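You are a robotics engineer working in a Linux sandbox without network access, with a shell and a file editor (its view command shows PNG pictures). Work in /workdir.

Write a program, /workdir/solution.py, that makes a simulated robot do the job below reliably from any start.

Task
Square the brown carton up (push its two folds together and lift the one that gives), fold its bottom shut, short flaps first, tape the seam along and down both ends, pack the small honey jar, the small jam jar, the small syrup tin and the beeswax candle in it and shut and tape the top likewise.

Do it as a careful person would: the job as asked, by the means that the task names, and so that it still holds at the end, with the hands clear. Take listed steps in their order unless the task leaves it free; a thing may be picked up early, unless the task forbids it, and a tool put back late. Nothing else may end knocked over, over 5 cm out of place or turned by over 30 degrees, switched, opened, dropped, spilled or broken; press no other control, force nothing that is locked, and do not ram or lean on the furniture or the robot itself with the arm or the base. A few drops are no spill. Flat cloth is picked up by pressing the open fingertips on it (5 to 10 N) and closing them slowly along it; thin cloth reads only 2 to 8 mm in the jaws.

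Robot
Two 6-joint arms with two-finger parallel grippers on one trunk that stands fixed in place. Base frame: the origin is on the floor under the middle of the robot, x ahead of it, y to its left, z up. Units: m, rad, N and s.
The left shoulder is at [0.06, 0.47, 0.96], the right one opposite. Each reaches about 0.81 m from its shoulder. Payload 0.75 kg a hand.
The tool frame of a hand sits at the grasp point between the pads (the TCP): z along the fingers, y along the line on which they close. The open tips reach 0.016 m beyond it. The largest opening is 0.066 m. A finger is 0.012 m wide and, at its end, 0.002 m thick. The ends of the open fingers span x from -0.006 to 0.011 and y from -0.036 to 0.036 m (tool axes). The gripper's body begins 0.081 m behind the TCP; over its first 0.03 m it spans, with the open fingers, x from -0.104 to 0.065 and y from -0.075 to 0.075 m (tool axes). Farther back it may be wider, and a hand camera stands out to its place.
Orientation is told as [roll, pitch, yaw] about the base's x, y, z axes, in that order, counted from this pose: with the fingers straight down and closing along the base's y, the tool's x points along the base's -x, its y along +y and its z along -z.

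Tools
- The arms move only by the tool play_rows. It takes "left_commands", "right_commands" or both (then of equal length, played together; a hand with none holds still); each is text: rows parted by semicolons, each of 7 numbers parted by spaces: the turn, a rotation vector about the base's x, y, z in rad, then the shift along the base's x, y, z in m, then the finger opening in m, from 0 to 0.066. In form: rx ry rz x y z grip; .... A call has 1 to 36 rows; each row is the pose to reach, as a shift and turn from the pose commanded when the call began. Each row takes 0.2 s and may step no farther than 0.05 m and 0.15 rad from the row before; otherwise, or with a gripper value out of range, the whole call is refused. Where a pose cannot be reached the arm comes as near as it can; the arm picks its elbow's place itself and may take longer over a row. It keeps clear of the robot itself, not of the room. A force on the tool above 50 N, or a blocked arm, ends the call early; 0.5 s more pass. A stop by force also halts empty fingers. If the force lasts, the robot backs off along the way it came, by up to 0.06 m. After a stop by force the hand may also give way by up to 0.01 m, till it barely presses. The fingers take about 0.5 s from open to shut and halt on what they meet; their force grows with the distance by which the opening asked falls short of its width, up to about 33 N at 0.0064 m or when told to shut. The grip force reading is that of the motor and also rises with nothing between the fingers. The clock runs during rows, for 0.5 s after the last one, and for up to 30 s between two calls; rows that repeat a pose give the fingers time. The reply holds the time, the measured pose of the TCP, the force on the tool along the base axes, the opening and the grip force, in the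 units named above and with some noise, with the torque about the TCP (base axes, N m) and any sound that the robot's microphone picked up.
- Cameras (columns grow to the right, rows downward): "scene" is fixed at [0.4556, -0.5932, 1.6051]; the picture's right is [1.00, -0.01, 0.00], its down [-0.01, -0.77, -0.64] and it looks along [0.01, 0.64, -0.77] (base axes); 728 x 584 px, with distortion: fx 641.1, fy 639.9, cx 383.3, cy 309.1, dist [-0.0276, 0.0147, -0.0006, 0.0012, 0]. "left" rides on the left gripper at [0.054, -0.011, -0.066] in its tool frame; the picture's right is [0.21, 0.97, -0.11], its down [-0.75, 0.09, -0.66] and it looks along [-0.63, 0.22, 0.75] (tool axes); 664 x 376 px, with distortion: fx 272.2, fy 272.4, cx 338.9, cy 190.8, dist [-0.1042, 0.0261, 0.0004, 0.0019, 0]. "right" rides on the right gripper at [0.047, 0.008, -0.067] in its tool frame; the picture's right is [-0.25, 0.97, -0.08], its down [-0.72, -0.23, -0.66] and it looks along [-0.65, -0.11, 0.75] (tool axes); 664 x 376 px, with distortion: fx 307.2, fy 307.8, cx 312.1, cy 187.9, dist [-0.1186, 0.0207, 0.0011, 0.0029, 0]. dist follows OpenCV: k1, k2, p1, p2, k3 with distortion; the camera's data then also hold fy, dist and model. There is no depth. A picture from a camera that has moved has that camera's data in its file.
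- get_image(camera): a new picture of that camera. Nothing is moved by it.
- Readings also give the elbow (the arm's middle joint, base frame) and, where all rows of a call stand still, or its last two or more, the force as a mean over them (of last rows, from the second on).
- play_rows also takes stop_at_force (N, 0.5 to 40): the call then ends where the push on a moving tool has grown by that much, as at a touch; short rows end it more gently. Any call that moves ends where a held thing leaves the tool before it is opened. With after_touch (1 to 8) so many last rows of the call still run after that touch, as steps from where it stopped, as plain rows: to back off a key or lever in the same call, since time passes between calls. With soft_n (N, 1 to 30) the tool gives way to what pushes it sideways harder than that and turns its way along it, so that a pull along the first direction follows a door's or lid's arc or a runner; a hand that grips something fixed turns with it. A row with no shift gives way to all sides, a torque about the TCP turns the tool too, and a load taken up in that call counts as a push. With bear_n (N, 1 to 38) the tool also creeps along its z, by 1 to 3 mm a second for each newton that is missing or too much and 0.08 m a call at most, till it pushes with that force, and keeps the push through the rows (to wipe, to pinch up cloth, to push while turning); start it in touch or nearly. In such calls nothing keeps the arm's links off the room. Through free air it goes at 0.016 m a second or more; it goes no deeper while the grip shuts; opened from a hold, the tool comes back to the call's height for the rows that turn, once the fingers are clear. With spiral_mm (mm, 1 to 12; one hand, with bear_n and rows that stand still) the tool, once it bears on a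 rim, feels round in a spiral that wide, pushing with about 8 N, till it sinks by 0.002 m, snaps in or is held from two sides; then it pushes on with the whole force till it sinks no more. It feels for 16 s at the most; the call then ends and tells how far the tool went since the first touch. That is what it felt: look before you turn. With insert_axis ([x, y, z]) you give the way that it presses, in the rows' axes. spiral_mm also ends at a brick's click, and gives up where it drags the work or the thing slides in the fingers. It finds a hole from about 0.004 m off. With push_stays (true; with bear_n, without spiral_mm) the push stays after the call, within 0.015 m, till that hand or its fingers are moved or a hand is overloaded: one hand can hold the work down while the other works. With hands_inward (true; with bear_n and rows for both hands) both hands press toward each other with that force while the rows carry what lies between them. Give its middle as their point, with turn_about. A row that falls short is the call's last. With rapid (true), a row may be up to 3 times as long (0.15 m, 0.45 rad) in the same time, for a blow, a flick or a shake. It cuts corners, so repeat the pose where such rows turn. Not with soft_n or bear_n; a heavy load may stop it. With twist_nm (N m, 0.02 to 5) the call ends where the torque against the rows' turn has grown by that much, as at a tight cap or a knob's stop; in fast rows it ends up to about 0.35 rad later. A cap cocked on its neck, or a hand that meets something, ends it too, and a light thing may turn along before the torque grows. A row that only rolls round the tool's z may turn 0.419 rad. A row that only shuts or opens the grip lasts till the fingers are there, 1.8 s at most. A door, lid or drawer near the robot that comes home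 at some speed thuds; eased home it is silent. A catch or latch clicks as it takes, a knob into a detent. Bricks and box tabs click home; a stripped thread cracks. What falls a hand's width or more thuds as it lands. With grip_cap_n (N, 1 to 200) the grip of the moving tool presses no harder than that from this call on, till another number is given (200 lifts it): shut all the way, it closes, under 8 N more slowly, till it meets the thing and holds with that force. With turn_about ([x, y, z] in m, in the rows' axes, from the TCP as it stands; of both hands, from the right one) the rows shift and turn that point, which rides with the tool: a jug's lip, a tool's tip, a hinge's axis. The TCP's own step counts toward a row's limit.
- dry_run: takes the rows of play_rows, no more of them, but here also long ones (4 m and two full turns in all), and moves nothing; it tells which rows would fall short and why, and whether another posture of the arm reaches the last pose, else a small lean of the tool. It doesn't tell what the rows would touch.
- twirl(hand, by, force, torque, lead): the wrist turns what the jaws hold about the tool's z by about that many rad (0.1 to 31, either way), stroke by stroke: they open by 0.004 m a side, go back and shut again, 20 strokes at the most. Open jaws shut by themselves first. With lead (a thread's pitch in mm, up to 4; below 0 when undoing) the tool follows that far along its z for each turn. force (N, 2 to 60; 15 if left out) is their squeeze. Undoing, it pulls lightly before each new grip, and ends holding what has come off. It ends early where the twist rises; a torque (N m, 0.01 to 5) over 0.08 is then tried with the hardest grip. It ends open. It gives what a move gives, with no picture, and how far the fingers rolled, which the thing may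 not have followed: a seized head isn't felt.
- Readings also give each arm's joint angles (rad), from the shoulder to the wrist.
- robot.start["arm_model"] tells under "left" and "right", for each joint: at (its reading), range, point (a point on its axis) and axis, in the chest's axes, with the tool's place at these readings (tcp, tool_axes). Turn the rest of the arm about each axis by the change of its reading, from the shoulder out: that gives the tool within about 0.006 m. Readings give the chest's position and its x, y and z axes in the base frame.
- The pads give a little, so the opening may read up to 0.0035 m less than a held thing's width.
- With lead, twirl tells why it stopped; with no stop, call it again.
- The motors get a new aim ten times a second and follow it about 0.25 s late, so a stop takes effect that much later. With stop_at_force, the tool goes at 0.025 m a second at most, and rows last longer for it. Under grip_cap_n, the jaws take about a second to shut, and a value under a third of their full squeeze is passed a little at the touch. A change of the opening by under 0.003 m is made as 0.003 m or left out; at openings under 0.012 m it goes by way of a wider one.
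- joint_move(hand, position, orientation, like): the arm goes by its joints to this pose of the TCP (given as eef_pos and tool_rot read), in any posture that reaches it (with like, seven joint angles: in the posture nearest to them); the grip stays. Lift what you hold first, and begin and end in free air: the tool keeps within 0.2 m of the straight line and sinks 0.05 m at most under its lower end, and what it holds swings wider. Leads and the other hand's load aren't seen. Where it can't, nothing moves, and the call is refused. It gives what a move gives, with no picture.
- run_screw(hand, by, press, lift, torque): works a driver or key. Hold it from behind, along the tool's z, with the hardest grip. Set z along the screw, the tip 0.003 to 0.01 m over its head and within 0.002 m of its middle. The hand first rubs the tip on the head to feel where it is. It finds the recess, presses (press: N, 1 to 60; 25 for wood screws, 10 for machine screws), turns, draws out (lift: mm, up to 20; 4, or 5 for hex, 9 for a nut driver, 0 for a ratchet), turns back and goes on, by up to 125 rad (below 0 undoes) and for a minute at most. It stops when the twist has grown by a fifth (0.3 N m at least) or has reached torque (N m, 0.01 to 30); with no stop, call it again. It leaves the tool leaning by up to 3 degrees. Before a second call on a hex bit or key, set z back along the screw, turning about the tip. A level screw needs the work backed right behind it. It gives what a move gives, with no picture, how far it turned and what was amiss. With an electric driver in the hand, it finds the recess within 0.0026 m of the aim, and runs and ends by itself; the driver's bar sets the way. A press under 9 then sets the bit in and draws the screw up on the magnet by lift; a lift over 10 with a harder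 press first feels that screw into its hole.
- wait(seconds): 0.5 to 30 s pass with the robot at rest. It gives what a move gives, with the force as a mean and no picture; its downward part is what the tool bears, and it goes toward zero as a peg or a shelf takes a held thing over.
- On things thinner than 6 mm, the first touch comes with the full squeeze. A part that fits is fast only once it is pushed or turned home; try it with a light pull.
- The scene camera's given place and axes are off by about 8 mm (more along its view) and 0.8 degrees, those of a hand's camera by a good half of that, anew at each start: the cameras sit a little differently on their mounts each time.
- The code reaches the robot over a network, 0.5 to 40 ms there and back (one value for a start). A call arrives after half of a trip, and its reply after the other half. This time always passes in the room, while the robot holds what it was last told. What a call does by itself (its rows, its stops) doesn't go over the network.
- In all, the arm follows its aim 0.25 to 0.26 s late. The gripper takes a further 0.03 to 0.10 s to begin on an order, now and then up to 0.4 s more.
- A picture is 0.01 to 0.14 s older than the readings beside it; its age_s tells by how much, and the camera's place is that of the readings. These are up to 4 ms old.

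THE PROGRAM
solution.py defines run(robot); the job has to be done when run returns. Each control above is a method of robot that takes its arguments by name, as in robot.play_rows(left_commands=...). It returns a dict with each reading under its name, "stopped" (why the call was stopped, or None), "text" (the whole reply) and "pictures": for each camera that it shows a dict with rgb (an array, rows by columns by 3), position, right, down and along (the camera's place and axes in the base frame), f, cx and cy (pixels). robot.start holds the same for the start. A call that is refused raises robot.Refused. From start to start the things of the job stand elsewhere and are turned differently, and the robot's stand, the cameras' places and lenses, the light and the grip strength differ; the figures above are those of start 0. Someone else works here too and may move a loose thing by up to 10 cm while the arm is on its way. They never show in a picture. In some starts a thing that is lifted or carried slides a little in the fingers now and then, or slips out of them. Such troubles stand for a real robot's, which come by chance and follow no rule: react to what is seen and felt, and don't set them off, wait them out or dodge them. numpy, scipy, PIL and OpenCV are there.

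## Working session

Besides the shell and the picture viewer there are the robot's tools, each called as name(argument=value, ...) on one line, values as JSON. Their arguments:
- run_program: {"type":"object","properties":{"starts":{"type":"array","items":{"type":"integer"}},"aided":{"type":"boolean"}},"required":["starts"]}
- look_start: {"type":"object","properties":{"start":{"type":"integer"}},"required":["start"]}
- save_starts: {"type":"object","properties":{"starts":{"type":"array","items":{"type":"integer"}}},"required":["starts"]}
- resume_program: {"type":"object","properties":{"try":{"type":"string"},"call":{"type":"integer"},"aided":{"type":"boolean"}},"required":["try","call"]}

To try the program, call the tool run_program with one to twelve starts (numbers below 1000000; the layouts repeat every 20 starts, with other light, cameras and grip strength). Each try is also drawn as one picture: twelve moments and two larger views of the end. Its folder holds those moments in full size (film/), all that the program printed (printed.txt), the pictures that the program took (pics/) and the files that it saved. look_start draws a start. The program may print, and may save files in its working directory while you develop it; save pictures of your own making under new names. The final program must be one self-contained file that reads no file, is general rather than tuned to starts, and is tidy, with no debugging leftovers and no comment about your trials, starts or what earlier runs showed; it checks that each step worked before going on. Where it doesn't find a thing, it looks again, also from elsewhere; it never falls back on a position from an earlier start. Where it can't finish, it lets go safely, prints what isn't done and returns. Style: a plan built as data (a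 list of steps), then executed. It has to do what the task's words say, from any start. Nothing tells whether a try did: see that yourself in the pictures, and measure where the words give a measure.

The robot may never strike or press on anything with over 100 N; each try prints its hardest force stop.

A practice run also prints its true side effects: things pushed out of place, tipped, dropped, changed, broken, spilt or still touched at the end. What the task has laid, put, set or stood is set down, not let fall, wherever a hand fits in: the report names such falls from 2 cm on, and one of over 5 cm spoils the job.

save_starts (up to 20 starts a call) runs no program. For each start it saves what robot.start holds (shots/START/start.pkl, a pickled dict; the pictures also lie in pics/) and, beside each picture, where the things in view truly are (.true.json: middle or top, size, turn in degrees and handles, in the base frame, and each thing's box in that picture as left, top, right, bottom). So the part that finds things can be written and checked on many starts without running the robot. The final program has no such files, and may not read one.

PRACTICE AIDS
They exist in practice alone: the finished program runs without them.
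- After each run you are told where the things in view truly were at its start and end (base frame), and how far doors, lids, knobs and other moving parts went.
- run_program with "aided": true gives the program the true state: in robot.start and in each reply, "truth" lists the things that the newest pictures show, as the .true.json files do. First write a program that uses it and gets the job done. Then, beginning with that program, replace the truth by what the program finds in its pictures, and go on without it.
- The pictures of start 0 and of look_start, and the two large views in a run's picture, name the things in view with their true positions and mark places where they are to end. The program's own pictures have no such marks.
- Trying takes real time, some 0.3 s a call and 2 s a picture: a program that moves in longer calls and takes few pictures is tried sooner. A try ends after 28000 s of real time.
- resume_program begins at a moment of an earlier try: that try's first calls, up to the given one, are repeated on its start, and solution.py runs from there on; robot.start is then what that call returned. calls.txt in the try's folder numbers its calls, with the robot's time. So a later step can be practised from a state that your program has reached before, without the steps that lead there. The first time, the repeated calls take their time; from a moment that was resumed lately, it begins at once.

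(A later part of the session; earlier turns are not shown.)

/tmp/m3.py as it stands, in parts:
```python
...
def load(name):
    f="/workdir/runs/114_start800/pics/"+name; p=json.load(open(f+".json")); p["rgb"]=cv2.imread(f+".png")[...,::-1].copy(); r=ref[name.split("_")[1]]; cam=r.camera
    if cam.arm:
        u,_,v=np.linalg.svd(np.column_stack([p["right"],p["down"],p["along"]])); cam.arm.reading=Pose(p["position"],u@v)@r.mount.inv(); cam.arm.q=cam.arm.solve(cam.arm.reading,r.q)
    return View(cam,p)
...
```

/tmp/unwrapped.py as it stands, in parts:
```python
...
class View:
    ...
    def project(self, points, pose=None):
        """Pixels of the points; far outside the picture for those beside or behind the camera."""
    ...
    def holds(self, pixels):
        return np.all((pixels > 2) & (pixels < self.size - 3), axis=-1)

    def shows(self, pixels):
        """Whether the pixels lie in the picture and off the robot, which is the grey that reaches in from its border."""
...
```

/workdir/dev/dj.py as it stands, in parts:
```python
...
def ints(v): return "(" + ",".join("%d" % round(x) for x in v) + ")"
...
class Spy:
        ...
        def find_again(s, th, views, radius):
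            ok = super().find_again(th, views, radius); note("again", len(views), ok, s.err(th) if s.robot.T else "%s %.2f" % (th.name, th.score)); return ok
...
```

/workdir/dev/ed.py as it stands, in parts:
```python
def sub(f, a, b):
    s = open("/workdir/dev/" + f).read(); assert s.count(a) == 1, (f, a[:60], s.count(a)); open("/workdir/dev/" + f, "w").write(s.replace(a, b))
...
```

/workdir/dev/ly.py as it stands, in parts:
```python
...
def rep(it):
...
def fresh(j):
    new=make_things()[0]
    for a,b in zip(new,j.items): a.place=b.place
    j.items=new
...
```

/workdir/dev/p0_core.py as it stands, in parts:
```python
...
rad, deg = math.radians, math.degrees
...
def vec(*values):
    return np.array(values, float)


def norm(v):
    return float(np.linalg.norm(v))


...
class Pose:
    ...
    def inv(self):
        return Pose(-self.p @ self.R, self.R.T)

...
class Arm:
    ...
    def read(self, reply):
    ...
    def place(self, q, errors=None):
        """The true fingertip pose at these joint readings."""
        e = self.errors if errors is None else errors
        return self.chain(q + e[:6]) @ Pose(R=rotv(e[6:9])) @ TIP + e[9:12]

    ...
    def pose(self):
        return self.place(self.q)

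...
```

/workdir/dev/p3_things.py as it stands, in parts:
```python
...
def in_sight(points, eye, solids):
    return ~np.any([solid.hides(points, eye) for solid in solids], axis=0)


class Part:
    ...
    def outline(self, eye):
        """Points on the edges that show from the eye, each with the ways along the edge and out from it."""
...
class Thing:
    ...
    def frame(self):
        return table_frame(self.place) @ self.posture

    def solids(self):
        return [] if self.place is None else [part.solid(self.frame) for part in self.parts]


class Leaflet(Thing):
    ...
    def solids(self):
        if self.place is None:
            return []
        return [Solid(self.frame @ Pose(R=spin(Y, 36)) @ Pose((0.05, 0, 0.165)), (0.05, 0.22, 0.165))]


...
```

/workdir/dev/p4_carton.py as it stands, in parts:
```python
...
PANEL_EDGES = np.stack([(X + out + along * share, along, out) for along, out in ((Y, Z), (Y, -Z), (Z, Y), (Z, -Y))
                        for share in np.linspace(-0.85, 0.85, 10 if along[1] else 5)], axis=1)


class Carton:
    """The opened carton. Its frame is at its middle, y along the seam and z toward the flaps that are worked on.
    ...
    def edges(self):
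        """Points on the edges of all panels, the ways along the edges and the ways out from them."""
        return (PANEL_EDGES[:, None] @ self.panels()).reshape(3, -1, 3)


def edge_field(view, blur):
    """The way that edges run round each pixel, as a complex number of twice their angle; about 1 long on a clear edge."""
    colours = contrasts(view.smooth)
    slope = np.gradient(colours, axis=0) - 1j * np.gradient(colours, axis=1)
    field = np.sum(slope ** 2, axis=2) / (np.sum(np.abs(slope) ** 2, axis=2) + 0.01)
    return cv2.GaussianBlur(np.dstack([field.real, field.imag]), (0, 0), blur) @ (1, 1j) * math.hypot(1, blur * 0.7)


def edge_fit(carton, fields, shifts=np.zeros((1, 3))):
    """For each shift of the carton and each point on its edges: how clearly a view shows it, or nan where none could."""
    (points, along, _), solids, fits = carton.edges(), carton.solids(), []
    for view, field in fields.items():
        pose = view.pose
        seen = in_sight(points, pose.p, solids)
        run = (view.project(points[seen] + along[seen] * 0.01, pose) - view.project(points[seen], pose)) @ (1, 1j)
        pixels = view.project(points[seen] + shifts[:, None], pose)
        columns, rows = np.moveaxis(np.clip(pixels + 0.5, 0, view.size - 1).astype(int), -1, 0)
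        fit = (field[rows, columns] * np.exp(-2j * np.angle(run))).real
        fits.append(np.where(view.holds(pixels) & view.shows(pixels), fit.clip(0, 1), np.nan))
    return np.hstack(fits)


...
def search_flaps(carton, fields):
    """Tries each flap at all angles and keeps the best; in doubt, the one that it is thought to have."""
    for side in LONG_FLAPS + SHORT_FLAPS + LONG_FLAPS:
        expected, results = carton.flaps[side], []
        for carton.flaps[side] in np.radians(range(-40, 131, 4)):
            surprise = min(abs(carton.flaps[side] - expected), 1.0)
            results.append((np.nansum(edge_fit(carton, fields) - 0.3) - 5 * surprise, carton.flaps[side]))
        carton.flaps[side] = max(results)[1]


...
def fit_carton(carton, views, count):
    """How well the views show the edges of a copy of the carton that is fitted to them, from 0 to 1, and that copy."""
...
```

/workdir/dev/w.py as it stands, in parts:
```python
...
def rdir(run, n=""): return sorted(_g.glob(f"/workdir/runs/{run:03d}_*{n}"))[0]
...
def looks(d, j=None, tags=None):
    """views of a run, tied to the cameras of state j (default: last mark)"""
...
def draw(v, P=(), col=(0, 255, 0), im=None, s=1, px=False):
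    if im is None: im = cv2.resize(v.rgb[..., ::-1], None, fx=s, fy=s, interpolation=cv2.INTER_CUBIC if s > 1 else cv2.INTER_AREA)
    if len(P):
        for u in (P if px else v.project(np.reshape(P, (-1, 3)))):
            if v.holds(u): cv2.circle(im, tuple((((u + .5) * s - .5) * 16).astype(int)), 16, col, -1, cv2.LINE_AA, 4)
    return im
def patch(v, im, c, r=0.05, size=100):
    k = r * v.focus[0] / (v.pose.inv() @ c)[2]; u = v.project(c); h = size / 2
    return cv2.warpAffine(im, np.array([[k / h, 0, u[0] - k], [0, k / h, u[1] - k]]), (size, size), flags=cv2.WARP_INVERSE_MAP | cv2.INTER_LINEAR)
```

```bash
cd /workdir/dev; cat w.py; cat dj.py; grep -n -A14 "fold_first:top" /workdir/runs/123_start860/notes.txt | cut -c1-220 | head -60
```

```text
"""offline: loads all parts + harness; looks(run_dir) rebuilds the views"""
import glob as _g, os as _o, sys
for _f in sorted(_g.glob("/workdir/dev/p[0-9]_*.py")) + ["/workdir/dev/dj.py"]: exec(compile(open(_f).read(), _f, "exec"))
sys.path.insert(0, "/workdir/dev"); from plot import grid
def rdir(run, n=""): return sorted(_g.glob(f"/workdir/runs/{run:03d}_*{n}"))[0]
class State: pass
def state(blob):
    j = object.__new__(globals().get("Job", Worker)); j.__dict__.update(loads(blob)); return j
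def looks(d, j=None, tags=None):
    """views of a run, tied to the cameras of state j (default: last mark)"""
    j = j or state(list(records(d + "/marks.pkl"))[-1]["state"]); cams = {c.name: c for c in j.cameras.values()}; out = []
    files = [f for f in sorted(_g.glob(d + "/pics/*.png"), key=lambda f: int(_o.path.basename(f).split("_")[0]))]; R = list(records(d + "/looks.pkl")); files = files[-len(R):]
    for r, f in zip(R, files):
        if r["cam"] not in cams or (tags and r["tag"] not in tags): continue
        assert r["cam"] in f
        then = state(r["state"]); c = cams[r["cam"]]
        if c.arm: a = getattr(then, c.name); keep = c.arm.reading, c.arm.q; c.arm.reading, c.arm.q = a.reading, a.q
        v = View(c, dict(r["pic"], rgb=cv2.imread(f)[..., ::-1].copy())); v.then, v.T, v.tag, v.n, v.fresh = then, r["T"], r["tag"], r["n"], r["fresh"]; out.append(v)
        if c.arm: c.arm.reading, c.arm.q = keep
    return j, out
def draw(v, P=(), col=(0, 255, 0), im=None, s=1, px=False):
    if im is None: im = cv2.resize(v.rgb[..., ::-1], None, fx=s, fy=s, interpolation=cv2.INTER_CUBIC if s > 1 else cv2.INTER_AREA)
    if len(P):
        for u in (P if px else v.project(np.reshape(P, (-1, 3)))):
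            if v.holds(u): cv2.circle(im, tuple((((u + .5) * s - .5) * 16).astype(int)), 16, col, -1, cv2.LINE_AA, 4)
    return im
def patch(v, im, c, r=0.05, size=100):
    k = r * v.focus[0] / (v.pose.inv() @ c)[2]; u = v.project(c); h = size / 2
    return cv2.warpAffine(im, np.array([[k / h, 0, u[0] - k], [0, k / h, u[1] - k]]), (size, size), flags=cv2.WARP_INVERSE_MAP | cv2.INTER_LINEAR)


# ======== dev harness
import pickle, io, glob, os, time, traceback
np.set_printoptions(suppress=True, linewidth=200, precision=3)
def tdict(r): return {t["name"].replace("brown carton ", ""): t for t in (r.get("truth") or [])}
def flat_frame(T):
    a = np.array(T["back wall"]["pivot"]); b = np.array(T["left wall"]["centre"])
    ey = unit((b - a) * [1, 1, 0]); ex = np.cross(ey, Z); o = a + ey * 0.29; o[2] = a[2] - 0.0095
    return Pose(o, np.column_stack([ex, ey, Z]))
def ints(v): return "(" + ",".join("%d" % round(x) for x in v) + ")"
class Pk(pickle.Pickler):
    def persistent_id(s, o):
        if isinstance(o, type) and globals().get(o.__name__) is o and o.__module__ == Pose.__module__: return o.__name__
        if isinstance(o, Spy): return "robot"
class Unpk(pickle.Unpickler):
    def persistent_load(s, n): return None if n == "robot" else globals()[n]
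def dumps(o):
    f = io.BytesIO(); Pk(f).dump(o); return f.getvalue()
def loads(b): return Unpk(io.BytesIO(b)).load()
def records(path):
    with open(path, "rb") as f:
        while True:
            try: yield pickle.load(f)
            except EOFError: return
class Spy:
    """wraps the robot: keeps the truth, logs the pictures"""
    def __init__(s, robot): s.r = robot; s.start = robot.start; s.Refused = robot.Refused; s.T = tdict(robot.start); s.first = dict(s.T); s.n = 0; s.fresh = {}
    def __getattr__(s, name):
        def call(**k):
            r = getattr(s.r, name)(**k); s.n += 1; s.fresh = tdict(r); s.T.update(s.fresh); s.first = {**s.T, **s.first}; s.last = r
            if name != "get_image":
                odd = [l for l in r["text"].split("\n") if not l.startswith(("clock", "left_", "right_", "chest", "left joints", "right joints", "stops so"))]
                if odd: note("TEXT", s.n, " | ".join(odd)[:200])
            return r
        return call
def note_score(thing, score): thing.score = score
def note(*a):
    with open("notes.txt", "a") as f: print(*a, file=f)
def true_carton(T, M, like):
    """carton model from the truth, with the conventions of the model like"""
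    k = {n: M @ np.array(T[n + " wall"]["centre"]) for n in ("left", "right", "back")}; c = (k["left"] + k["right"]) / 2; F = like.frame
    ey = unit(k["left"] - k["right"]); sy = np.sign(ey @ F.R[:, 1]); u = unit(k["back"] - c); su = np.sign(u @ F.R[:, 0])
    C = Carton(np.r_[c[:2], like.place[2], rad(heading(ey * sy) - 90)]); C.on_flaps, C.lying = like.on_flaps, like.lying; C.shear[0] = math.asin(u @ ey * su * sy)
    end = "bottom" if like.on_flaps else "top"; names = [("back", "front")[int(su < 0)], ("left", "right")[int(sy < 0)], ("back", "front")[int(su > 0)], ("left", "right")[int(sy > 0)]]
    C.flaps = np.radians([T.get(f"{n} {end} flap", dict(now=0))["now"] for n in names]); C.dz = c[2] - C.frame.p[2]
    return C
def cdiff(C, D): return "%s yaw%.0f sh%.0f/%.0f fl%s/%s" % (ints((C.place - D.place)[:3] @ table_frame(D.place).R * 1000), deg(wrap(C.place[3] - D.place[3])), deg(C.shear[0]), deg(D.shear[0]), ints(np.degrees(C.flaps)), ints(np.degrees(D.flaps)))
def harness(Base):
    class DevJob(Base):
        def __init__(s, robot):
            super().__init__(Spy(robot)); s.M = Pose(); s.tag = "start"; s.done = []
            if robot.start["clock"] > 0.5:
                key = np.r_[robot.start["left_eef_pos"], robot.start["right_eef_pos"]]; best = (9, None)
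                for f in sorted(glob.glob("/workdir/runs/*/marks.pkl"))[::-1][:80]:
                    for st in records(f):
                        d = norm(st["key"] - key) + 0.00002 * abs(st["clock"] - robot.start["clock"])
                        if d < best[0]: best = (d, st, f)
                spy = s.robot; s.__dict__.update(loads(best[1]["state"])); s.inspected = None; s.robot = spy; spy.T = {**best[1]["T"], **spy.T}; s.take(dict(robot.start, stopped=None))
                print("resumed", best[2].split("/")[-2], best[1]["tag"], "%.4f" % best[0]); assert best[0] < 0.02
        def take(s, r):
            goals = [(a.goal, a.q_sent) for a in s.arms]; f = open("trace.txt", "a")
            try: super().take(r)
            finally:
                for a, (g, q) in zip(s.arms, goals): print(a.name[0].upper(), s.robot.n, ints(g.p * 1000), ints((a.pose.p - g.p) * 1000), "q" + ints(q * 100), ints((a.q - q) * 100), "F" + ints(a.force), "w%.4f/%.0f" % (a.width, r[a.name + "_gripper_force"]), file=f)
        def state(s): return dumps({k: v for k, v in s.__dict__.items() if k not in ("robot", "reply", "views")})
        def mark(s, tag):
            note("MARK", tag, "call", s.robot.n, "t=%.1f" % s.reply["clock"]); s.tag = tag
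            pickle.dump(dict(tag=tag, n=s.robot.n, clock=s.reply["clock"], key=np.r_[s.reply["left_eef_pos"], s.reply["right_eef_pos"]], state=s.state(), T=s.robot.T, reply={k: v for k, v in s.reply.items() if k != "pictures"}), open("marks.pkl", "ab"))
        def look(s, *eyes):
            views = []
            for eye in eyes:
                for v in super().look(eye):
                    views.append(v); p = s.robot.last["pictures"][v.camera.name]
                    pickle.dump(dict(n=s.robot.n, tag=s.tag, cam=v.camera.name, pic={k: x for k, x in p.items() if k != "rgb"}, T=dict(s.robot.T), fresh=list(s.robot.fresh), state=s.state()), open("looks.pkl", "ab"))
            return views
        def true(s, name): return next((t for k, t in s.robot.T.items() if name in k), None)
        def err(s, th):
            t = s.true(th.name)
            if th.place is None: return th.name[:2] + " MISS%.2f" % getattr(th, "score", 0)
            if not t: return th.name[:2] + "?"
            e = th.frame.inv() @ (s.M @ np.array(t["centre"])) * 1000; e[2] = (deg(th.place[3]) - t["yaw"] + 90) % 180 - 90
            return "%s%.2f/%d%s" % (th.name[:2], th.score, getattr(th, "support", 0), ints(e if len(th.yaws) > 1 else e[:2]))
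        def survey(s):
            super().survey()
            if "back wall" in s.robot.T:
                s.M = s.flat.frame @ flat_frame(s.robot.T).inv(); pickle.dump(s.robot.first, open("truth.pkl", "wb"))
                note(ints((s.M @ s.flat.frame.p - s.flat.frame.p) * 1000), ints(s.table.half[:2] * 200), "scene" in s.cameras, *[s.err(t) for t in (s.gun, *s.items)])
        def track(s, views):
            g = s.carton; r = super().track(views)
            try: note("track", "moved%.0f" % (apart(g.frame, s.carton.frame) * 1000), cdiff(s.carton, true_carton(s.robot.T, s.M, s.carton)) if s.robot.T else cdiff(s.carton, g))
            except KeyError: pass
            return r
        def peek(s, tag=None):
            tag = tag or "%s:%d" % [(f.name, f.lineno) for f in traceback.extract_stack()][-3]
            s.say(tag, F=s.carton.frame)
            if s.robot.T: note("   ", cdiff(s.carton, true_carton(s.robot.T, s.M, s.carton)).split(" fl")[0])
        def gunsay(s, tag, top):
            R = s.right; held = s.held[R][1]; G = R.pose @ held; g = s.robot.fresh.get("red tape gun"); t = ""
            if g and "handles" in g:
                dc = G.inv() @ (s.M @ np.array(g["centre"])) - Z * 0.029; dh = G.inv() @ (s.M @ np.array(g["handles"][0])) - vec(-.094, -.0168, 0.029); w = np.cross(X, dc - dh) / 0.094
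                D = true_carton(s.robot.T, s.M, s.carton).frame @ Pose(Z * (HALF_HEIGHT + CARD / 2))
                t = "true%s slip%s%s carton%s" % (ints(D.inv() @ (G @ Pose(dc + Z * 0.029, rotv(w)) @ (s.gun.roller - Z * 0.029)) * 1000), ints(dc * 1000), ints(np.degrees(w[1:])), ints(top.inv() @ D.p * 1000))
            note(tag, ints(top.inv() @ (G @ s.gun.roller) * 1000), "F" + ints(R.force @ top.R), t, "g%.0f" % s.give)
        def pick(s, th, choose):
            r = super().pick(th, choose); note("picked", th.name, r[0].name, "w%.3f" % r[0].width, "score %.2f" % th.score, s.reply[r[0].name + "_gripper_force"]); return r
        def find_again(s, th, views, radius):
            ok = super().find_again(th, views, radius); note("again", len(views), ok, s.err(th) if s.robot.T else "%s %.2f" % (th.name, th.score)); return ok
        def angles(s):
            return " ".join("%s=%.0f" % ("".join(w[0] if w != "back" else "k" for w in n.split()[:2]), t["now"]) for n, t in sorted(s.robot.T.items()) if "now" in t and abs(t["now"]) > 1.6 and n not in ("back wall", "right wall"))
        def say(s, tag="", arms=None, F=Pose()):
            note(tag, *["%s%s e%s F%s" % (a.name[0].upper(), ints(F.inv() @ a.pose.p * 1000), ints((a.pose.p - a.goal.p) @ F.R * 1000), ints(a.force @ F.R)) for a in (s.arms if arms is None else arms)], s.angles())
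    return DevJob
TAGS = "survey square_up stand_up fold_first fold_long tape turn_over flare pack:a:0 pack:b:1 pack:c:2 pack:d:3 fold_first:top fold_long:top tape:top clear".split()
def dev_run(robot, last="clear"):
    j = harness(Job)(robot)
    for name, step in zip(TAGS, make_plan(j)):
        if name not in j.done:
            if not carry_out(j, step): print("NOT DONE", name); break
            j.done.append(name); j.mark(name)
        if name == last: print("reached", last); break
    return j
FOUND = []
def note_patch(share): FOUND[:] = [share]
def note_found(f): FOUND.append(f)
def note_mask(s): globals()["SIGHTS"] = s
```

```bash
cat /tmp/c.py; echo ------; cat /tmp/d.py
```

```text
exec(open("/workdir/dev/w.py").read())
note=lambda *a: None
def rep(it):
    F=FOUND[1:]; out="patch %.2f"%FOUND[0]
    if not F: return out
    b=max(F,key=lambda f:f[0])
    for k,p in enumerate(it.postures):
        f=max((f for f in F if f[3] is p),key=lambda f:f[0]); out+=" | %s%d g%.0f f%.2f %s y%.0f"%("*"*(f is b),k,f[0],f[1],ints(f[2][:2]*1000),deg(f[2][3]))
    r=[f for f in F if f[3] is b[3] and abs(wrap(f[2][3]-b[2][3]))>2.5]
    if r and b[3] is not UPRIGHT: out+=" rev g%.0f"%max(f[0] for f in r)
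    return out
def fresh(j):
    new=make_things()[0]
    for a,b in zip(new,j.items): a.place=b.place
    j.items=new
if __name__=="__main__" and sys.argv[0].endswith("c.py"):
  for run,n,c in ((123,"864",(0.359,0.329)),(118,"826",None)):
    d=rdir(run,n); j,V=looks(d,tags=["pack:b:1"]); L=[l for l in open(d+"/notes.txt") if "left the tool" in l and l.startswith("TEXT")]; n0=int(L[-1].split()[1])
    V=[v for v in V if v.n>n0]; j.carton=V[0].then.carton; j.items=V[0].then.items; fresh(j); it=j.items[2]; p0=it.place.copy(); print(n,p0,[(v.n,v.camera.name[0]) for v in V[:14]])
    for k in (2,3,4,8):
        it.place=p0.copy(); it.may_have_fallen=True; t=time.time(); ok=j.find_again(it,V[:k],0.1); print(k,ok,"%.2f"%it.score,rep(it),it.place,"%.1fs"%(time.time()-t))
------
exec(open("/workdir/dev/ly.py").read())
rows=[]
for run,n in ((123,"864"),(118,"826")):
    d=rdir(run,n); j,V=looks(d,tags=["pack:b:1"]); L=[l for l in open(d+"/notes.txt") if "left the tool" in l and l.startswith("TEXT")]; n0=int(L[-1].split()[1])
    V=[v for v in V if v.n>n0]; j.carton=V[0].then.carton; j.items=V[0].then.items; fresh(j); it=j.items[2]
    it.may_have_fallen=True; j.find_again(it,V[:8],0.1); ims=[]
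    for v in V[:12]:
        c=it.place[:3]+Z*0.02
        if v.holds(v.project(c)):
            P=np.vstack([p.outline(it.frame.inv()@v.pose.p) for p in it.parts])[:,:3]; im=patch(v,v.rgb[...,::-1],c,0.06,300).copy()
            k=0.06*v.focus[0]/(v.pose.inv()@c)[2]
            for u in (v.project(it.frame@P)-v.project(c))/k*150+150: cv2.circle(im,tuple(u.astype(int)),1,(0,0,255),-1)
            ims.append(im)
    rows.append(np.hstack((ims+[ims[0]*0]*6)[:6]))
cv2.imwrite("/workdir/my/a.png",np.vstack(rows))
```

```bash
cd /workdir/dev; sed -n '/MARK pack:d:3/,$p' /workdir/runs/123_start860/notes.txt | grep -v "^fold_first:\|^work" | cut -c1-200 | head -50; cat > /tmp/e.py <<'E'
exec(open("/workdir/dev/w.py").read())
note=lambda *a: None
j,V=looks(rdir(123,"860"), tags=["pack:d:3"])
print([(v.n,v.camera.name[0]) for v in V])
ims=[]
for v in V[:8]:
    im=draw(v,v.then.carton.edges()[0]); ims.append(cv2.resize(im,(560,317)))
cv2.imwrite("/workdir/my/a.png",np.vstack([np.hstack(ims[i:i+2]) for i in range(0,len(ims)-1,2)]))
E
python3 /tmp/e.py
```

```text
MARK pack:d:3 call 418 t=886.6
easiest gripped (30,) 0.1
pinch 0.0023 R(97,-42,102) e(-1,0,-5) F(5,3,4) 
easiest look 0 0
fit 0.54
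track moved0 (0,0,0) yaw0 sh2/2 fl(129,0,-9,0)/(-12,0,-10,0)
easiest look 0 0
easiest look 0 0
fit 0.65
track moved6 (-5,3,0) yaw-0 sh2/0 fl(128,83,-10,-1)/(129,84,-9,0)
TROUBLE fold the top's first short flap [] the far flap stands at 128 degrees
easiest look 0 0
easiest look 0 0
fit 0.65
track moved1 (0,1,0) yaw-0 sh2/2 fl(129,80,-10,0)/(128,83,-10,-1)
TROUBLE fold the top's first short flap [1786] the right hand finds no way to do it
easiest look 0 0
easiest look 0 0
fit 0.65
track moved0 (0,0,0) yaw0 sh2/2 fl(125,81,-10,0)/(129,80,-10,0)
TROUBLE fold the top's first short flap [1786] the right hand finds no way to do it
easiest look 0 0
easiest look 0 0
fit 0.65
track moved0 (0,0,0) yaw-0 sh2/2 fl(128,81,-10,0)/(125,81,-10,0)
TROUBLE fold the top's first short flap [1786] the right hand finds no way to do it
easiest look 0 0
easiest look 0 0
fit 0.64
track moved0 (0,0,0) yaw0 sh2/2 fl(129,81,-10,0)/(128,81,-10,0)
TROUBLE fold the top's first short flap [1786] the right hand finds no way to do it
[(422, 'l'), (423, 's'), (433, 'l'), (435, 'r'), (436, 's'), (442, 'l'), (444, 'r'), (445, 's'), (451, 'l'), (453, 'r'), (454, 's'), (460, 'l'), (462, 'r'), (463, 's'), (469, 'l'), (471, 'r'), (472, 's')]
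```

View /workdir/my/a.png

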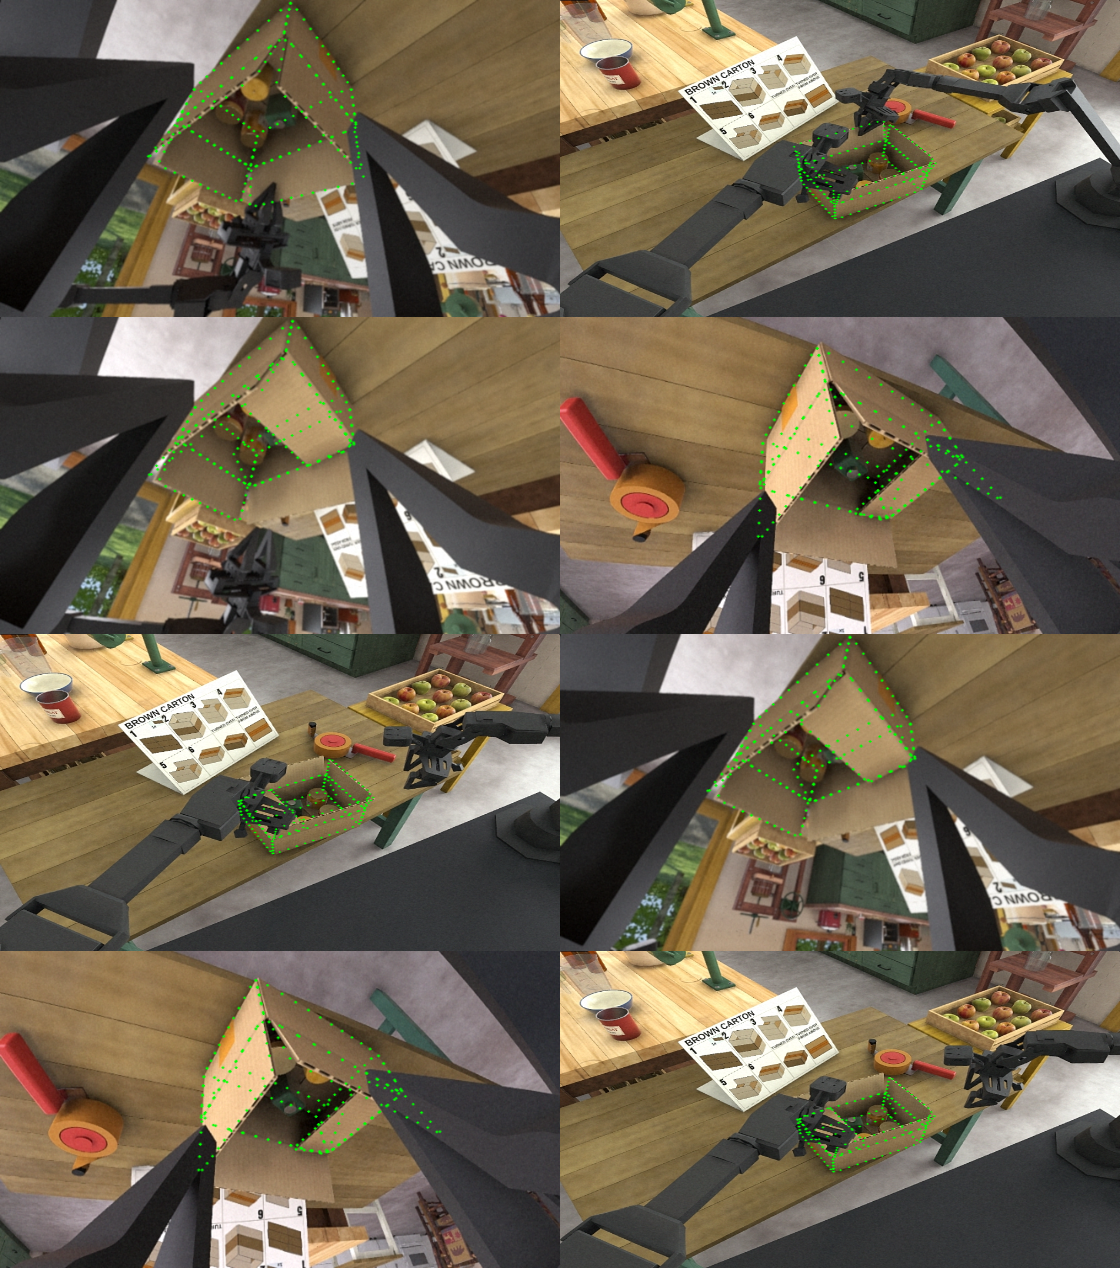

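```bash
cd /workdir/dev; cat > /tmp/e.py <<'E'
exec(open("/workdir/dev/w.py").read())
note=lambda *a: None
j,V=looks(rdir(123,"860"), tags=["pack:d:3"])
for vs,c in ((V[:2],V[0].then.carton),(V[2:5],V[5].then.carton),(V[5:8],V[8].then.carton)):
    c=copy.deepcopy(c)
    for v in vs:
        f={v:edge_field(v,2)}; out=[]
        for a in range(-24,131,4):
            c.flaps[0]=rad(a); e=edge_fit(c,f); out.append(np.nansum(e-0.3))
        out=np.array(out); print(v.camera.name[0],ints(out-out[3]))
c=copy.deepcopy(V[5].then.carton); c.flaps[0]=rad(-11); ims=[]
for v in V[2:5]:
    P=c.edges()[0]; P=P[in_sight(P,v.pose.p,c.solids())]
    im=draw(v,P,s=3); u=(v.project(c.frame@vec(0.07,0,0.09))*3).astype(int); im=np.pad(im,((300,300),(300,300),(0,0)))[u[1]+100:u[1]+500,u[0]:u[0]+600]; ims.append(im)
cv2.imwrite("/workdir/my/a.png",np.hstack(ims))
E
python3 /tmp/e.py
```

```text
l (-1,-1,0,0,0,-1,-2,-2,-3,-5,-5,-5,-5,-6,-6,-6,-5,-1,-2,-3,-3,-3,-2,-2,-2,-3,-1,1,0,0,0,1,1,1,1,1,1,2,3)
s (0,0,0,0,0,-1,0,0,0,-1,-2,-3,-3,-3,0,1,0,0,0,-2,-2,-1,-2,-2,-1,0,0,1,3,3,3,3,3,3,3,3,3,3,3)
l (-1,-1,0,0,1,0,-2,-2,-3,-4,-5,-5,-5,-6,-6,-5,-3,2,-1,-3,-3,-4,-3,-5,-5,-5,-2,0,1,2,2,3,3,3,3,3,2,3,3)
r (-5,-4,-3,0,-1,-5,-8,-8,-8,-8,-8,-8,-8,-8,-8,-7,-7,-7,-5,-8,-9,-9,-11,-12,-13,-13,-14,-12,-11,-7,-7,-7,-7,-7,-7,-7,-7,-7,-7)
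s (-4,-3,-1,0,1,-1,-1,-1,-1,-2,-3,-4,-4,-4,0,0,-1,-2,-3,-4,-3,-4,-5,-4,-3,-3,-1,-1,1,2,2,2,2,2,2,2,2,2,2)
l (-1,0,0,0,1,0,-2,-2,-3,-4,-5,-5,-5,-5,-6,-5,-3,1,2,-2,-2,-4,-3,-5,-4,-4,0,2,3,3,3,4,3,3,3,3,2,3,3)
r (-4,-3,-2,0,0,-5,-8,-9,-9,-9,-8,-8,-7,-8,-8,-9,-8,-7,-4,-7,-9,-9,-11,-13,-12,-12,-11,-10,-8,-5,-5,-5,-5,-5,-5,-5,-6,-6,-6)
s (-4,-3,-2,0,0,-1,-2,-2,-1,-3,-4,-5,-5,-4,-1,0,-1,-2,-2,-4,-5,-4,-5,-5,-5,-4,-2,-1,2,2,2,2,2,2,2,2,2,2,2)
```

View /workdir/my/a.png

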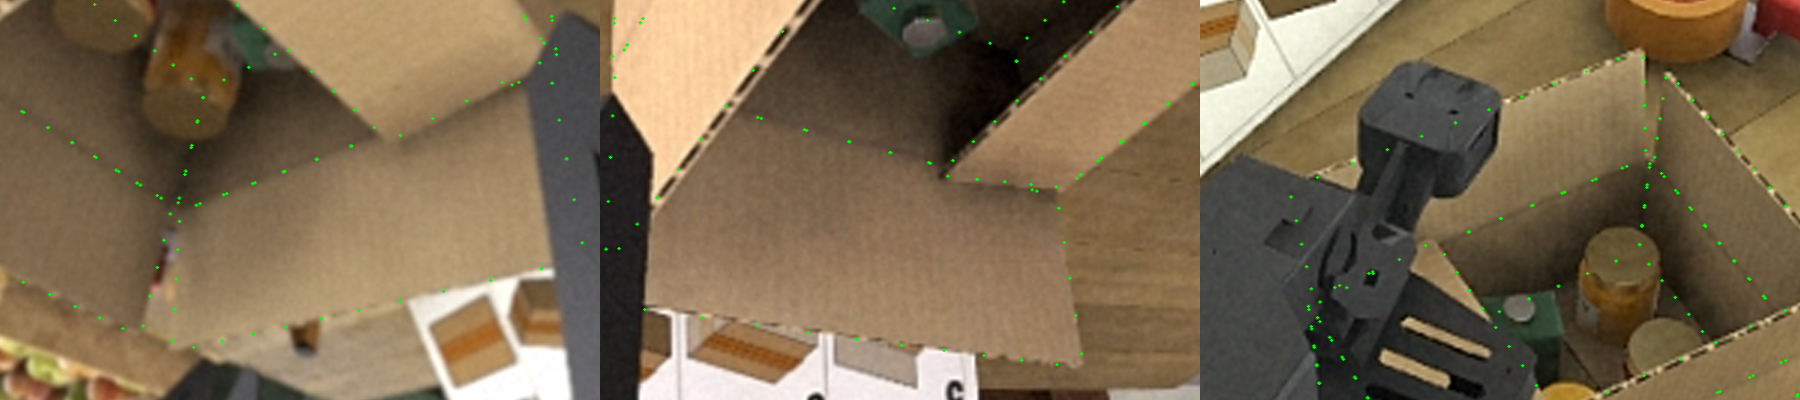

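```bash
cd /workdir/dev; nproc; cat > fl.py <<'E'
exec(open("/workdir/dev/w.py").read())
note=lambda *a: None
from multiprocessing import Pool
def raw(carton, fields):
    (points, along, _), solids, out = carton.edges(), carton.solids(), []
    for view, field in fields.items():
        pose = view.pose
        seen = in_sight(points, pose.p, solids)
        run = (view.project(points + along * 0.01, pose) - view.project(points, pose)) @ (1, 1j)
        pixels = view.project(points, pose)
        columns, rows = np.moveaxis(np.clip(pixels + 0.5, 0, view.size - 1).astype(int), -1, 0)
        fit = (field[rows, columns] * np.exp(-2j * np.angle(run))).real
        out.append(np.where(seen & view.holds(pixels) & view.shows(pixels), fit.clip(0, 1), np.nan))
    return np.float16(out)
def one(d):
    res=[]
    try: j,V=looks(d)
    except Exception as e: return res
    groups=[]; cur=[]
    for i,v in enumerate(V):
        if v.then.carton is None or v.then.held or v.then.carton.taped: cur=[]; continue
        if cur and v.n-cur[-1].n>3: cur=[]
        cur.append(v)
        nxt=V[i+1] if i+1<len(V) else None
        if v.camera.name=="scene" or not nxt or nxt.n-v.n>3 or (nxt.camera.name!="scene" and nxt.camera.name<=v.camera.name):
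            c=cur[0].then.carton
            if cur[0].camera.arm and 0.3<norm(cur[0].pose.p-c.frame.p)<0.46 and norm(cur[0].project(c.frame.p)-cur[0].size/2)<110: groups.append(cur)
            cur=[]
    for g in groups:
        c0=g[0].then.carton; fit,c=fit_carton(c0,g,4)
        if fit<0.48: continue
        fields={v:edge_field(v,2) for v in g}; R=[]
        if "860" in d and c.flaps[0]>2: c.flaps[0]=rad(-11)
        for side in range(4):
            keep=c.flaps[side]; r=[]
            for c.flaps[side] in np.radians(range(-40,131,4)): r.append(raw(c,fields))
            c.flaps[side]=keep; R.append(r)
        res.append(dict(d=d.split("/")[-1],n=g[0].n,tag=g[0].tag,cams="".join(v.camera.name[0] for v in g),before=np.degrees(c0.flaps),after=np.degrees(c.flaps),R=np.array(R),fit=fit))
    return res
ds=sorted(_g.glob("/workdir/runs/123_*")+_g.glob("/workdir/runs/114_*")+_g.glob("/workdir/runs/118_*"))
with Pool(4) as p: R=sum(p.map(one,ds,1),[])
pickle.dump(R,open("/tmp/fl.pkl","wb")); print(len(R))
E
time OMP_NUM_THREADS=1 python3 fl.py
```

```text
2
386
real	6m34.346s
user	12m47.402s
sys	0m5.349s
```

```bash
cd /workdir/dev; cat > /tmp/f.py <<'E'
import pickle,numpy as np
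R=pickle.load(open("/tmp/fl.pkl","rb")); A=np.arange(-40,131,4)
idx=np.arange(240).reshape(8,30)
hinge=np.zeros(240,bool); hinge[idx[:4,:10]]=True; hinge[idx[4:,10:20]]=True
def sc(r,side,base,mode,top):
    x=r["R"][side].astype(np.float32)
    w=np.ones(240)
    if mode>=1: w[hinge]=0
    if mode==2: w[:120]=0
    if mode==3: w[:120]*=0.5
    s=np.nansum((x-base)*w,axis=(1,2)); s[A>top]=-99
    return s
for mode,base,top in ((0,.3,131),(0,.3,100),(1,.3,100),(1,.2,100),(1,.1,100),(1,.4,100),(0,.15,100),(2,.3,100),(2,.2,100),(3,.2,100)):
    M=[];W=[]
    for r in R:
        for side in range(4):
            s=sc(r,side,base,mode,top); t=r["after"][side]
            m=s[abs(A-t)<=9].max()-s[abs(A-t)>24].max(); M.append(m); W.append((round(float(m),1),r["d"][-3:],r["tag"][:6],r["cams"],side,int(t),int(A[np.where(abs(A-t)>24,s,-99).argmax()])))
    M=np.array(M); print(mode,base,top,[(M<k).sum() for k in (-4,-3,-2,-1,0,1,2)],len(M)); 
    if (mode,base) in ((1,.2),) or top>100: print("   ",sorted(W)[:8])
print(np.max([r["after"] for r in R],axis=0),np.min([r["after"] for r in R],axis=0), np.percentile([r["fit"] for r in R],[0,1,5,50]))
E
python3 /tmp/f.py
```

```text
0 0.3 131 [np.int64(3), np.int64(3), np.int64(6), np.int64(12), np.int64(24), np.int64(38), np.int64(60)] 1544
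    [(-6.4, '861', 'across', 'lrs', 1, 87, 124), (-5.8, '860', 'pack:d', 'ls', 0, -11, 128), (-4.3, '867', 'pack:d', 'ls', 0, -19, 124), (-2.4, '827', 'pack:d', 'ls', 0, -11, 124), (-2.2, '867', 'across', 'lrs', 1, 91, 128), (-2.1, '851', 'across', 'lrs', 1, 87, 128), (-1.4, '813', 'across', 'lrs', 1, 87, 128), (-1.3, '870', 'across', 'lrs', 3, 87, -20)]
0 0.3 100 [np.int64(1), np.int64(2), np.int64(2), np.int64(5), np.int64(7), np.int64(13), np.int64(23)] 1544
1 0.3 100 [np.int64(1), np.int64(3), np.int64(6), np.int64(8), np.int64(8), np.int64(12), np.int64(17)] 1544
1 0.2 100 [np.int64(1), np.int64(1), np.int64(2), np.int64(5), np.int64(6), np.int64(15), np.int64(21)] 1544
    [(-268.2, '829', 'across', 'lrs', 1, 128, 84), (-2.1, '822', 'fold_l', 'lrs', 3, 88, -20), (-1.7, '815', 'parked', 'lrs', 2, 0, 40), (-1.4, '860', 'pack:d', 'ls', 0, -11, 88), (-1.3, '870', 'across', 'lrs', 3, 87, -20), (-0.1, '832', 'across', 'lrs', 3, 88, -24), (0.1, '815', 'fold_l', 'lrs', 3, 87, -28), (0.1, '860', 'pack:d', 'lrs', 0, -11, 92)]
1 0.1 100 [np.int64(1), np.int64(2), np.int64(4), np.int64(10), np.int64(17), np.int64(27), np.int64(45)] 1544
1 0.4 100 [np.int64(6), np.int64(7), np.int64(7), np.int64(9), np.int64(12), np.int64(15), np.int64(20)] 1544
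0 0.15 100 [np.int64(5), np.int64(6), np.int64(8), np.int64(16), np.int64(29), np.int64(41), np.int64(58)] 1544
2 0.3 100 [np.int64(1), np.int64(1), np.int64(2), np.int64(4), np.int64(5), np.int64(13), np.int64(24)] 1544
2 0.2 100 [np.int64(1), np.int64(1), np.int64(3), np.int64(5), np.int64(13), np.int64(25), np.int64(41)] 1544
3 0.2 100 [np.int64(1), np.int64(1), np.int64(2), np.int64(4), np.int64(9), np.int64(13), np.int64(24)] 1544
[ 53.88625702 128.03073522  45.78846989  90.40579066] [-19.01417929  -2.99394159 -13.70685835  -4.72145316] [0.53694746 0.57203916 0.61529682 0.70705917]
```

```bash
cd /workdir/dev; sed -i 's/^for mode,base,top in .*/for mode,base,top in ((0,.3,92),(0,.27,92),(4,.3,92),(4,.26,92),(2,.3,92)):/; s/    if mode>=1: w\[hinge\]=0/    if mode>=1: w[hinge]=0.5*(mode==4)/; s/if (mode,base) in ((1,.2),) or top>100: print("   ",sorted(W)\[:8\])/print("   ",sorted(W)[1:6])/; s/\[(M<k).sum() for/[int((M<k).sum()) for/' /tmp/f.py; python3 /tmp/f.py
```

```text
0 0.3 92 [1, 2, 2, 5, 7, 13, 21] 1544
    [(-3.5, '860', 'pack:d', 'ls', 0, -11, 88), (-1.3, '870', 'across', 'lrs', 3, 87, -20), (-1.1, '815', 'parked', 'lrs', 2, 0, 40), (-1.1, '822', 'fold_l', 'lrs', 3, 88, -20), (-0.5, '860', 'pack:d', 'lrs', 0, -11, 92)]
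0 0.27 92 [1, 1, 3, 5, 8, 12, 27] 1544
    [(-2.6, '860', 'pack:d', 'ls', 0, -11, 88), (-2.1, '870', 'across', 'lrs', 3, 87, -20), (-1.9, '822', 'fold_l', 'lrs', 3, 88, -20), (-1.3, '815', 'parked', 'lrs', 2, 0, 40), (-0.6, '832', 'across', 'lrs', 3, 88, -24)]
4 0.3 92 [1, 2, 3, 7, 9, 13, 17] 1544
    [(-3.5, '860', 'pack:d', 'ls', 0, -11, 88), (-2.2, '860', 'pack:d', 'lrs', 0, -11, 92), (-1.5, '860', 'pack:d', 'lrs', 0, -11, 92), (-1.3, '860', 'pack:d', 'lrs', 0, -11, 92), (-1.1, '815', 'parked', 'lrs', 2, 0, 40)]
4 0.26 92 [1, 1, 3, 5, 9, 14, 22] 1544
    [(-2.5, '860', 'pack:d', 'ls', 0, -11, 88), (-2.2, '822', 'fold_l', 'lrs', 3, 88, -20), (-1.7, '870', 'across', 'lrs', 3, 87, -20), (-1.3, '815', 'parked', 'lrs', 2, 0, 40), (-0.9, '832', 'across', 'lrs', 3, 88, -24)]
2 0.3 92 [1, 1, 2, 4, 4, 11, 20] 1544
    [(-2.2, '822', 'fold_l', 'lrs', 3, 88, -24), (-1.2, '870', 'across', 'lrs', 3, 87, -20), (-1.1, '815', 'parked', 'lrs', 2, 0, 40), (0.0, '824', 'fold_l', 'lrs', 3, 88, -24), (0.4, '815', 'fold_l', 'lrs', 3, 87, -28)]
[ 53.88625702 128.03073522  45.78846989  90.40579066] [-19.01417929  -2.99394159 -13.70685835  -4.72145316] [0.53694746 0.57203916 0.61529682 0.70705917]
```

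```bash
cd /workdir/dev; cat ed.py; cat > /tmp/ed1.py <<'E'
from ed import *
f="p4_carton.py"
sub(f,'''for share in np.linspace(-0.85, 0.85, 10 if along[1] else 5)], axis=1)
''','''for share in np.linspace(-0.85, 0.85, 10 if along[1] else 5)], axis=1)
# Which of the eight panels' points lie on the flaps' free edges.
FREE_EDGES = np.outer(np.arange(8) >= 4, PANEL_EDGES[2, :, 2] >= 0).ravel()
''')
sub(f,'def edge_fit(carton, fields, shifts=np.zeros((1, 3))):','def edge_fit(carton, fields, shifts=np.zeros((1, 3)), chosen=True):')
sub(f,'        seen = in_sight(points, pose.p, solids)\n','        seen = chosen & in_sight(points, pose.p, solids)\n')
sub(f,'"""Tries each flap at all angles and keeps','"""Tries each flap at all angles at which it can rest and keeps')
sub(f,'range(-40, 131, 4)','range(-40, 93, 4)')
sub(f,'np.nansum(edge_fit(carton, fields) - 0.3)','np.nansum(edge_fit(carton, fields, chosen=FREE_EDGES) - 0.3)')
E
PYTHONPATH=. python3 /tmp/ed1.py
cat > /tmp/d.py <<'E'
exec(open("/workdir/dev/ly.py").read())
rows=[]
for run,n in ((123,"864"),(118,"826")):
    d=rdir(run,n); j,V=looks(d,tags=["pack:b:1"]); L=[l for l in open(d+"/notes.txt") if "left the tool" in l and l.startswith("TEXT")]; n0=int(L[-1].split()[1])
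    V=[v for v in V if v.n>n0]; j.carton=V[0].then.carton; j.items=V[0].then.items; fresh(j); it=j.items[2]
    it.may_have_fallen=True; j.find_again(it,V[:8],0.1); ims=[]; print(rep(it))
    for v in V[:8]:
        c=it.place[:3]+Z*0.02
        if v.holds(v.project(c)):
            P=np.vstack([p.outline(it.frame.inv()@v.pose.p) for p in it.parts])[:,:3]; im=patch(v,v.rgb[...,::-1],c,0.06,222).copy()
            k=0.06*v.focus[0]/(v.pose.inv()@c)[2]
            for u in (v.project(it.frame@P)-v.project(c))/k*111+111: cv2.circle(im,tuple(u.astype(int)),1,(0,0,255),-1)
            ims.append(im)
    rows.append(np.hstack((ims+[ims[0]*0]*6)[:6]))
    ms=[cv2.resize(np.uint8(np.dstack([m[0]*175+m[1]*80]*3)),(222,222)) for _,m in SIGHTS]
    rows.append(np.hstack((ms+[ims[0]*0]*6)[:6]))
cv2.imwrite("/workdir/my/a.png",np.vstack(rows))
E
python3 /tmp/d.py; cat p1_sight.py | sed -n 25,73p
```

```text
def sub(f, a, b):
    s = open("/workdir/dev/" + f).read(); assert s.count(a) == 1, (f, a[:60], s.count(a)); open("/workdir/dev/" + f, "w").write(s.replace(a, b))
def span(f, a, b, new):
    s = open("/workdir/dev/" + f).read(); i = s.index(a); j = s.index(b, i) if b else len(s); open("/workdir/dev/" + f, "w").write(s[:i] + new + s[j:])
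patch 0.80 | 0 g830 f0.94 (355,332) y80 | 1 g897 f0.91 (359,330) y260 | *2 g1000 f0.93 (359,332) y73 rev g980
patch 1.00 | 0 g770 f0.76 (329,329) y0 | 1 g977 f0.84 (335,327) y0 | *2 g1282 f0.93 (336,321) y4 rev g1226
            self.mount, self.q = camera.arm.reading.inv() @ self.mount, camera.arm.q
        self.focus = vec(picture["f"], picture.get("fy", picture["f"]))
        self.centre = vec(picture["cx"], picture["cy"])
        self.lens = np.array(picture.get("dist", np.zeros(5)), float)
        self.rgb = np.asarray(picture["rgb"])
        self.smooth = cv2.GaussianBlur(self.rgb.astype(np.float32), (0, 0), 0.8)
        self.size = vec(*self.rgb.shape[1::-1])
        self.free = None

    @property
    def pose(self):
        arm, errors = self.camera.arm, self.camera.errors
        holder = arm.place(self.q) @ TIP.inv() if arm else Pose()
        return holder @ self.mount @ Pose(errors[:3], rotv(errors[3:]))

    def project(self, points, pose=None):
        """Pixels of the points; far outside the picture for those beside or behind the camera."""
        local = (pose or self.pose).inv() @ points
        ahead = local[..., 2] > 0.4 * np.linalg.norm(local, axis=-1)
        x, y = np.moveaxis(local[..., :2] / np.where(ahead, local[..., 2], 1.0)[..., None], -1, 0)
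        k1, k2, p1, p2, k3 = self.lens
        r = x * x + y * y
        swell = 1 + r * (k1 + r * (k2 + r * k3))
        bent = np.stack([x * swell + 2 * p1 * x * y + p2 * (r + 2 * x * x),
                         y * swell + 2 * p2 * x * y + p1 * (r + 2 * y * y)], -1)
        return np.where(ahead[..., None], bent * self.focus + self.centre, -1e4)

    def holds(self, pixels):
        return np.all((pixels > 2) & (pixels < self.size - 3), axis=-1)

    def shows(self, pixels):
        """Whether the pixels lie in the picture and off the robot, which is the grey that reaches in from its border."""
        if self.free is None:
            tones = self.tones(lattice(*map(np.arange, self.size)))
            grey = (greyness(tones) & (tones[..., 2] < 0.15)).astype(np.uint8)
            _, patches = cv2.connectedComponents(np.pad(cv2.morphologyEx(grey, cv2.MORPH_OPEN, np.ones((5, 5))), 1, constant_values=1))
            self.free = cv2.dilate((patches == patches[0, 0]).astype(np.uint8), np.ones((7, 7)))[1:-1, 1:-1] == 0
        return self.free[tuple(np.moveaxis(np.clip(pixels + 0.5, 0, self.size - 1).astype(int), -1, 0))]

    def colours(self, pixels):
        flat = pixels.reshape(-1, 2).astype(np.float32)
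        rows = np.resize(flat, (len(flat) // 256 + 1, 256, 2))
        colours = cv2.remap(self.smooth, rows, None, cv2.INTER_LINEAR, borderMode=cv2.BORDER_REPLICATE)
        return colours.reshape(-1, 3)[:len(flat)].reshape(*pixels.shape[:-1], 3)

    def tones(self, pixels):
        """Logs of red over green, of green over blue and of the brightness, without the camera's cast."""
        red, green, blue = np.moveaxis(np.log(self.colours(pixels) + 4), -1, 0)
        return np.stack([red - green, green - blue, green - math.log(128)], -1) - self.camera.cast
```

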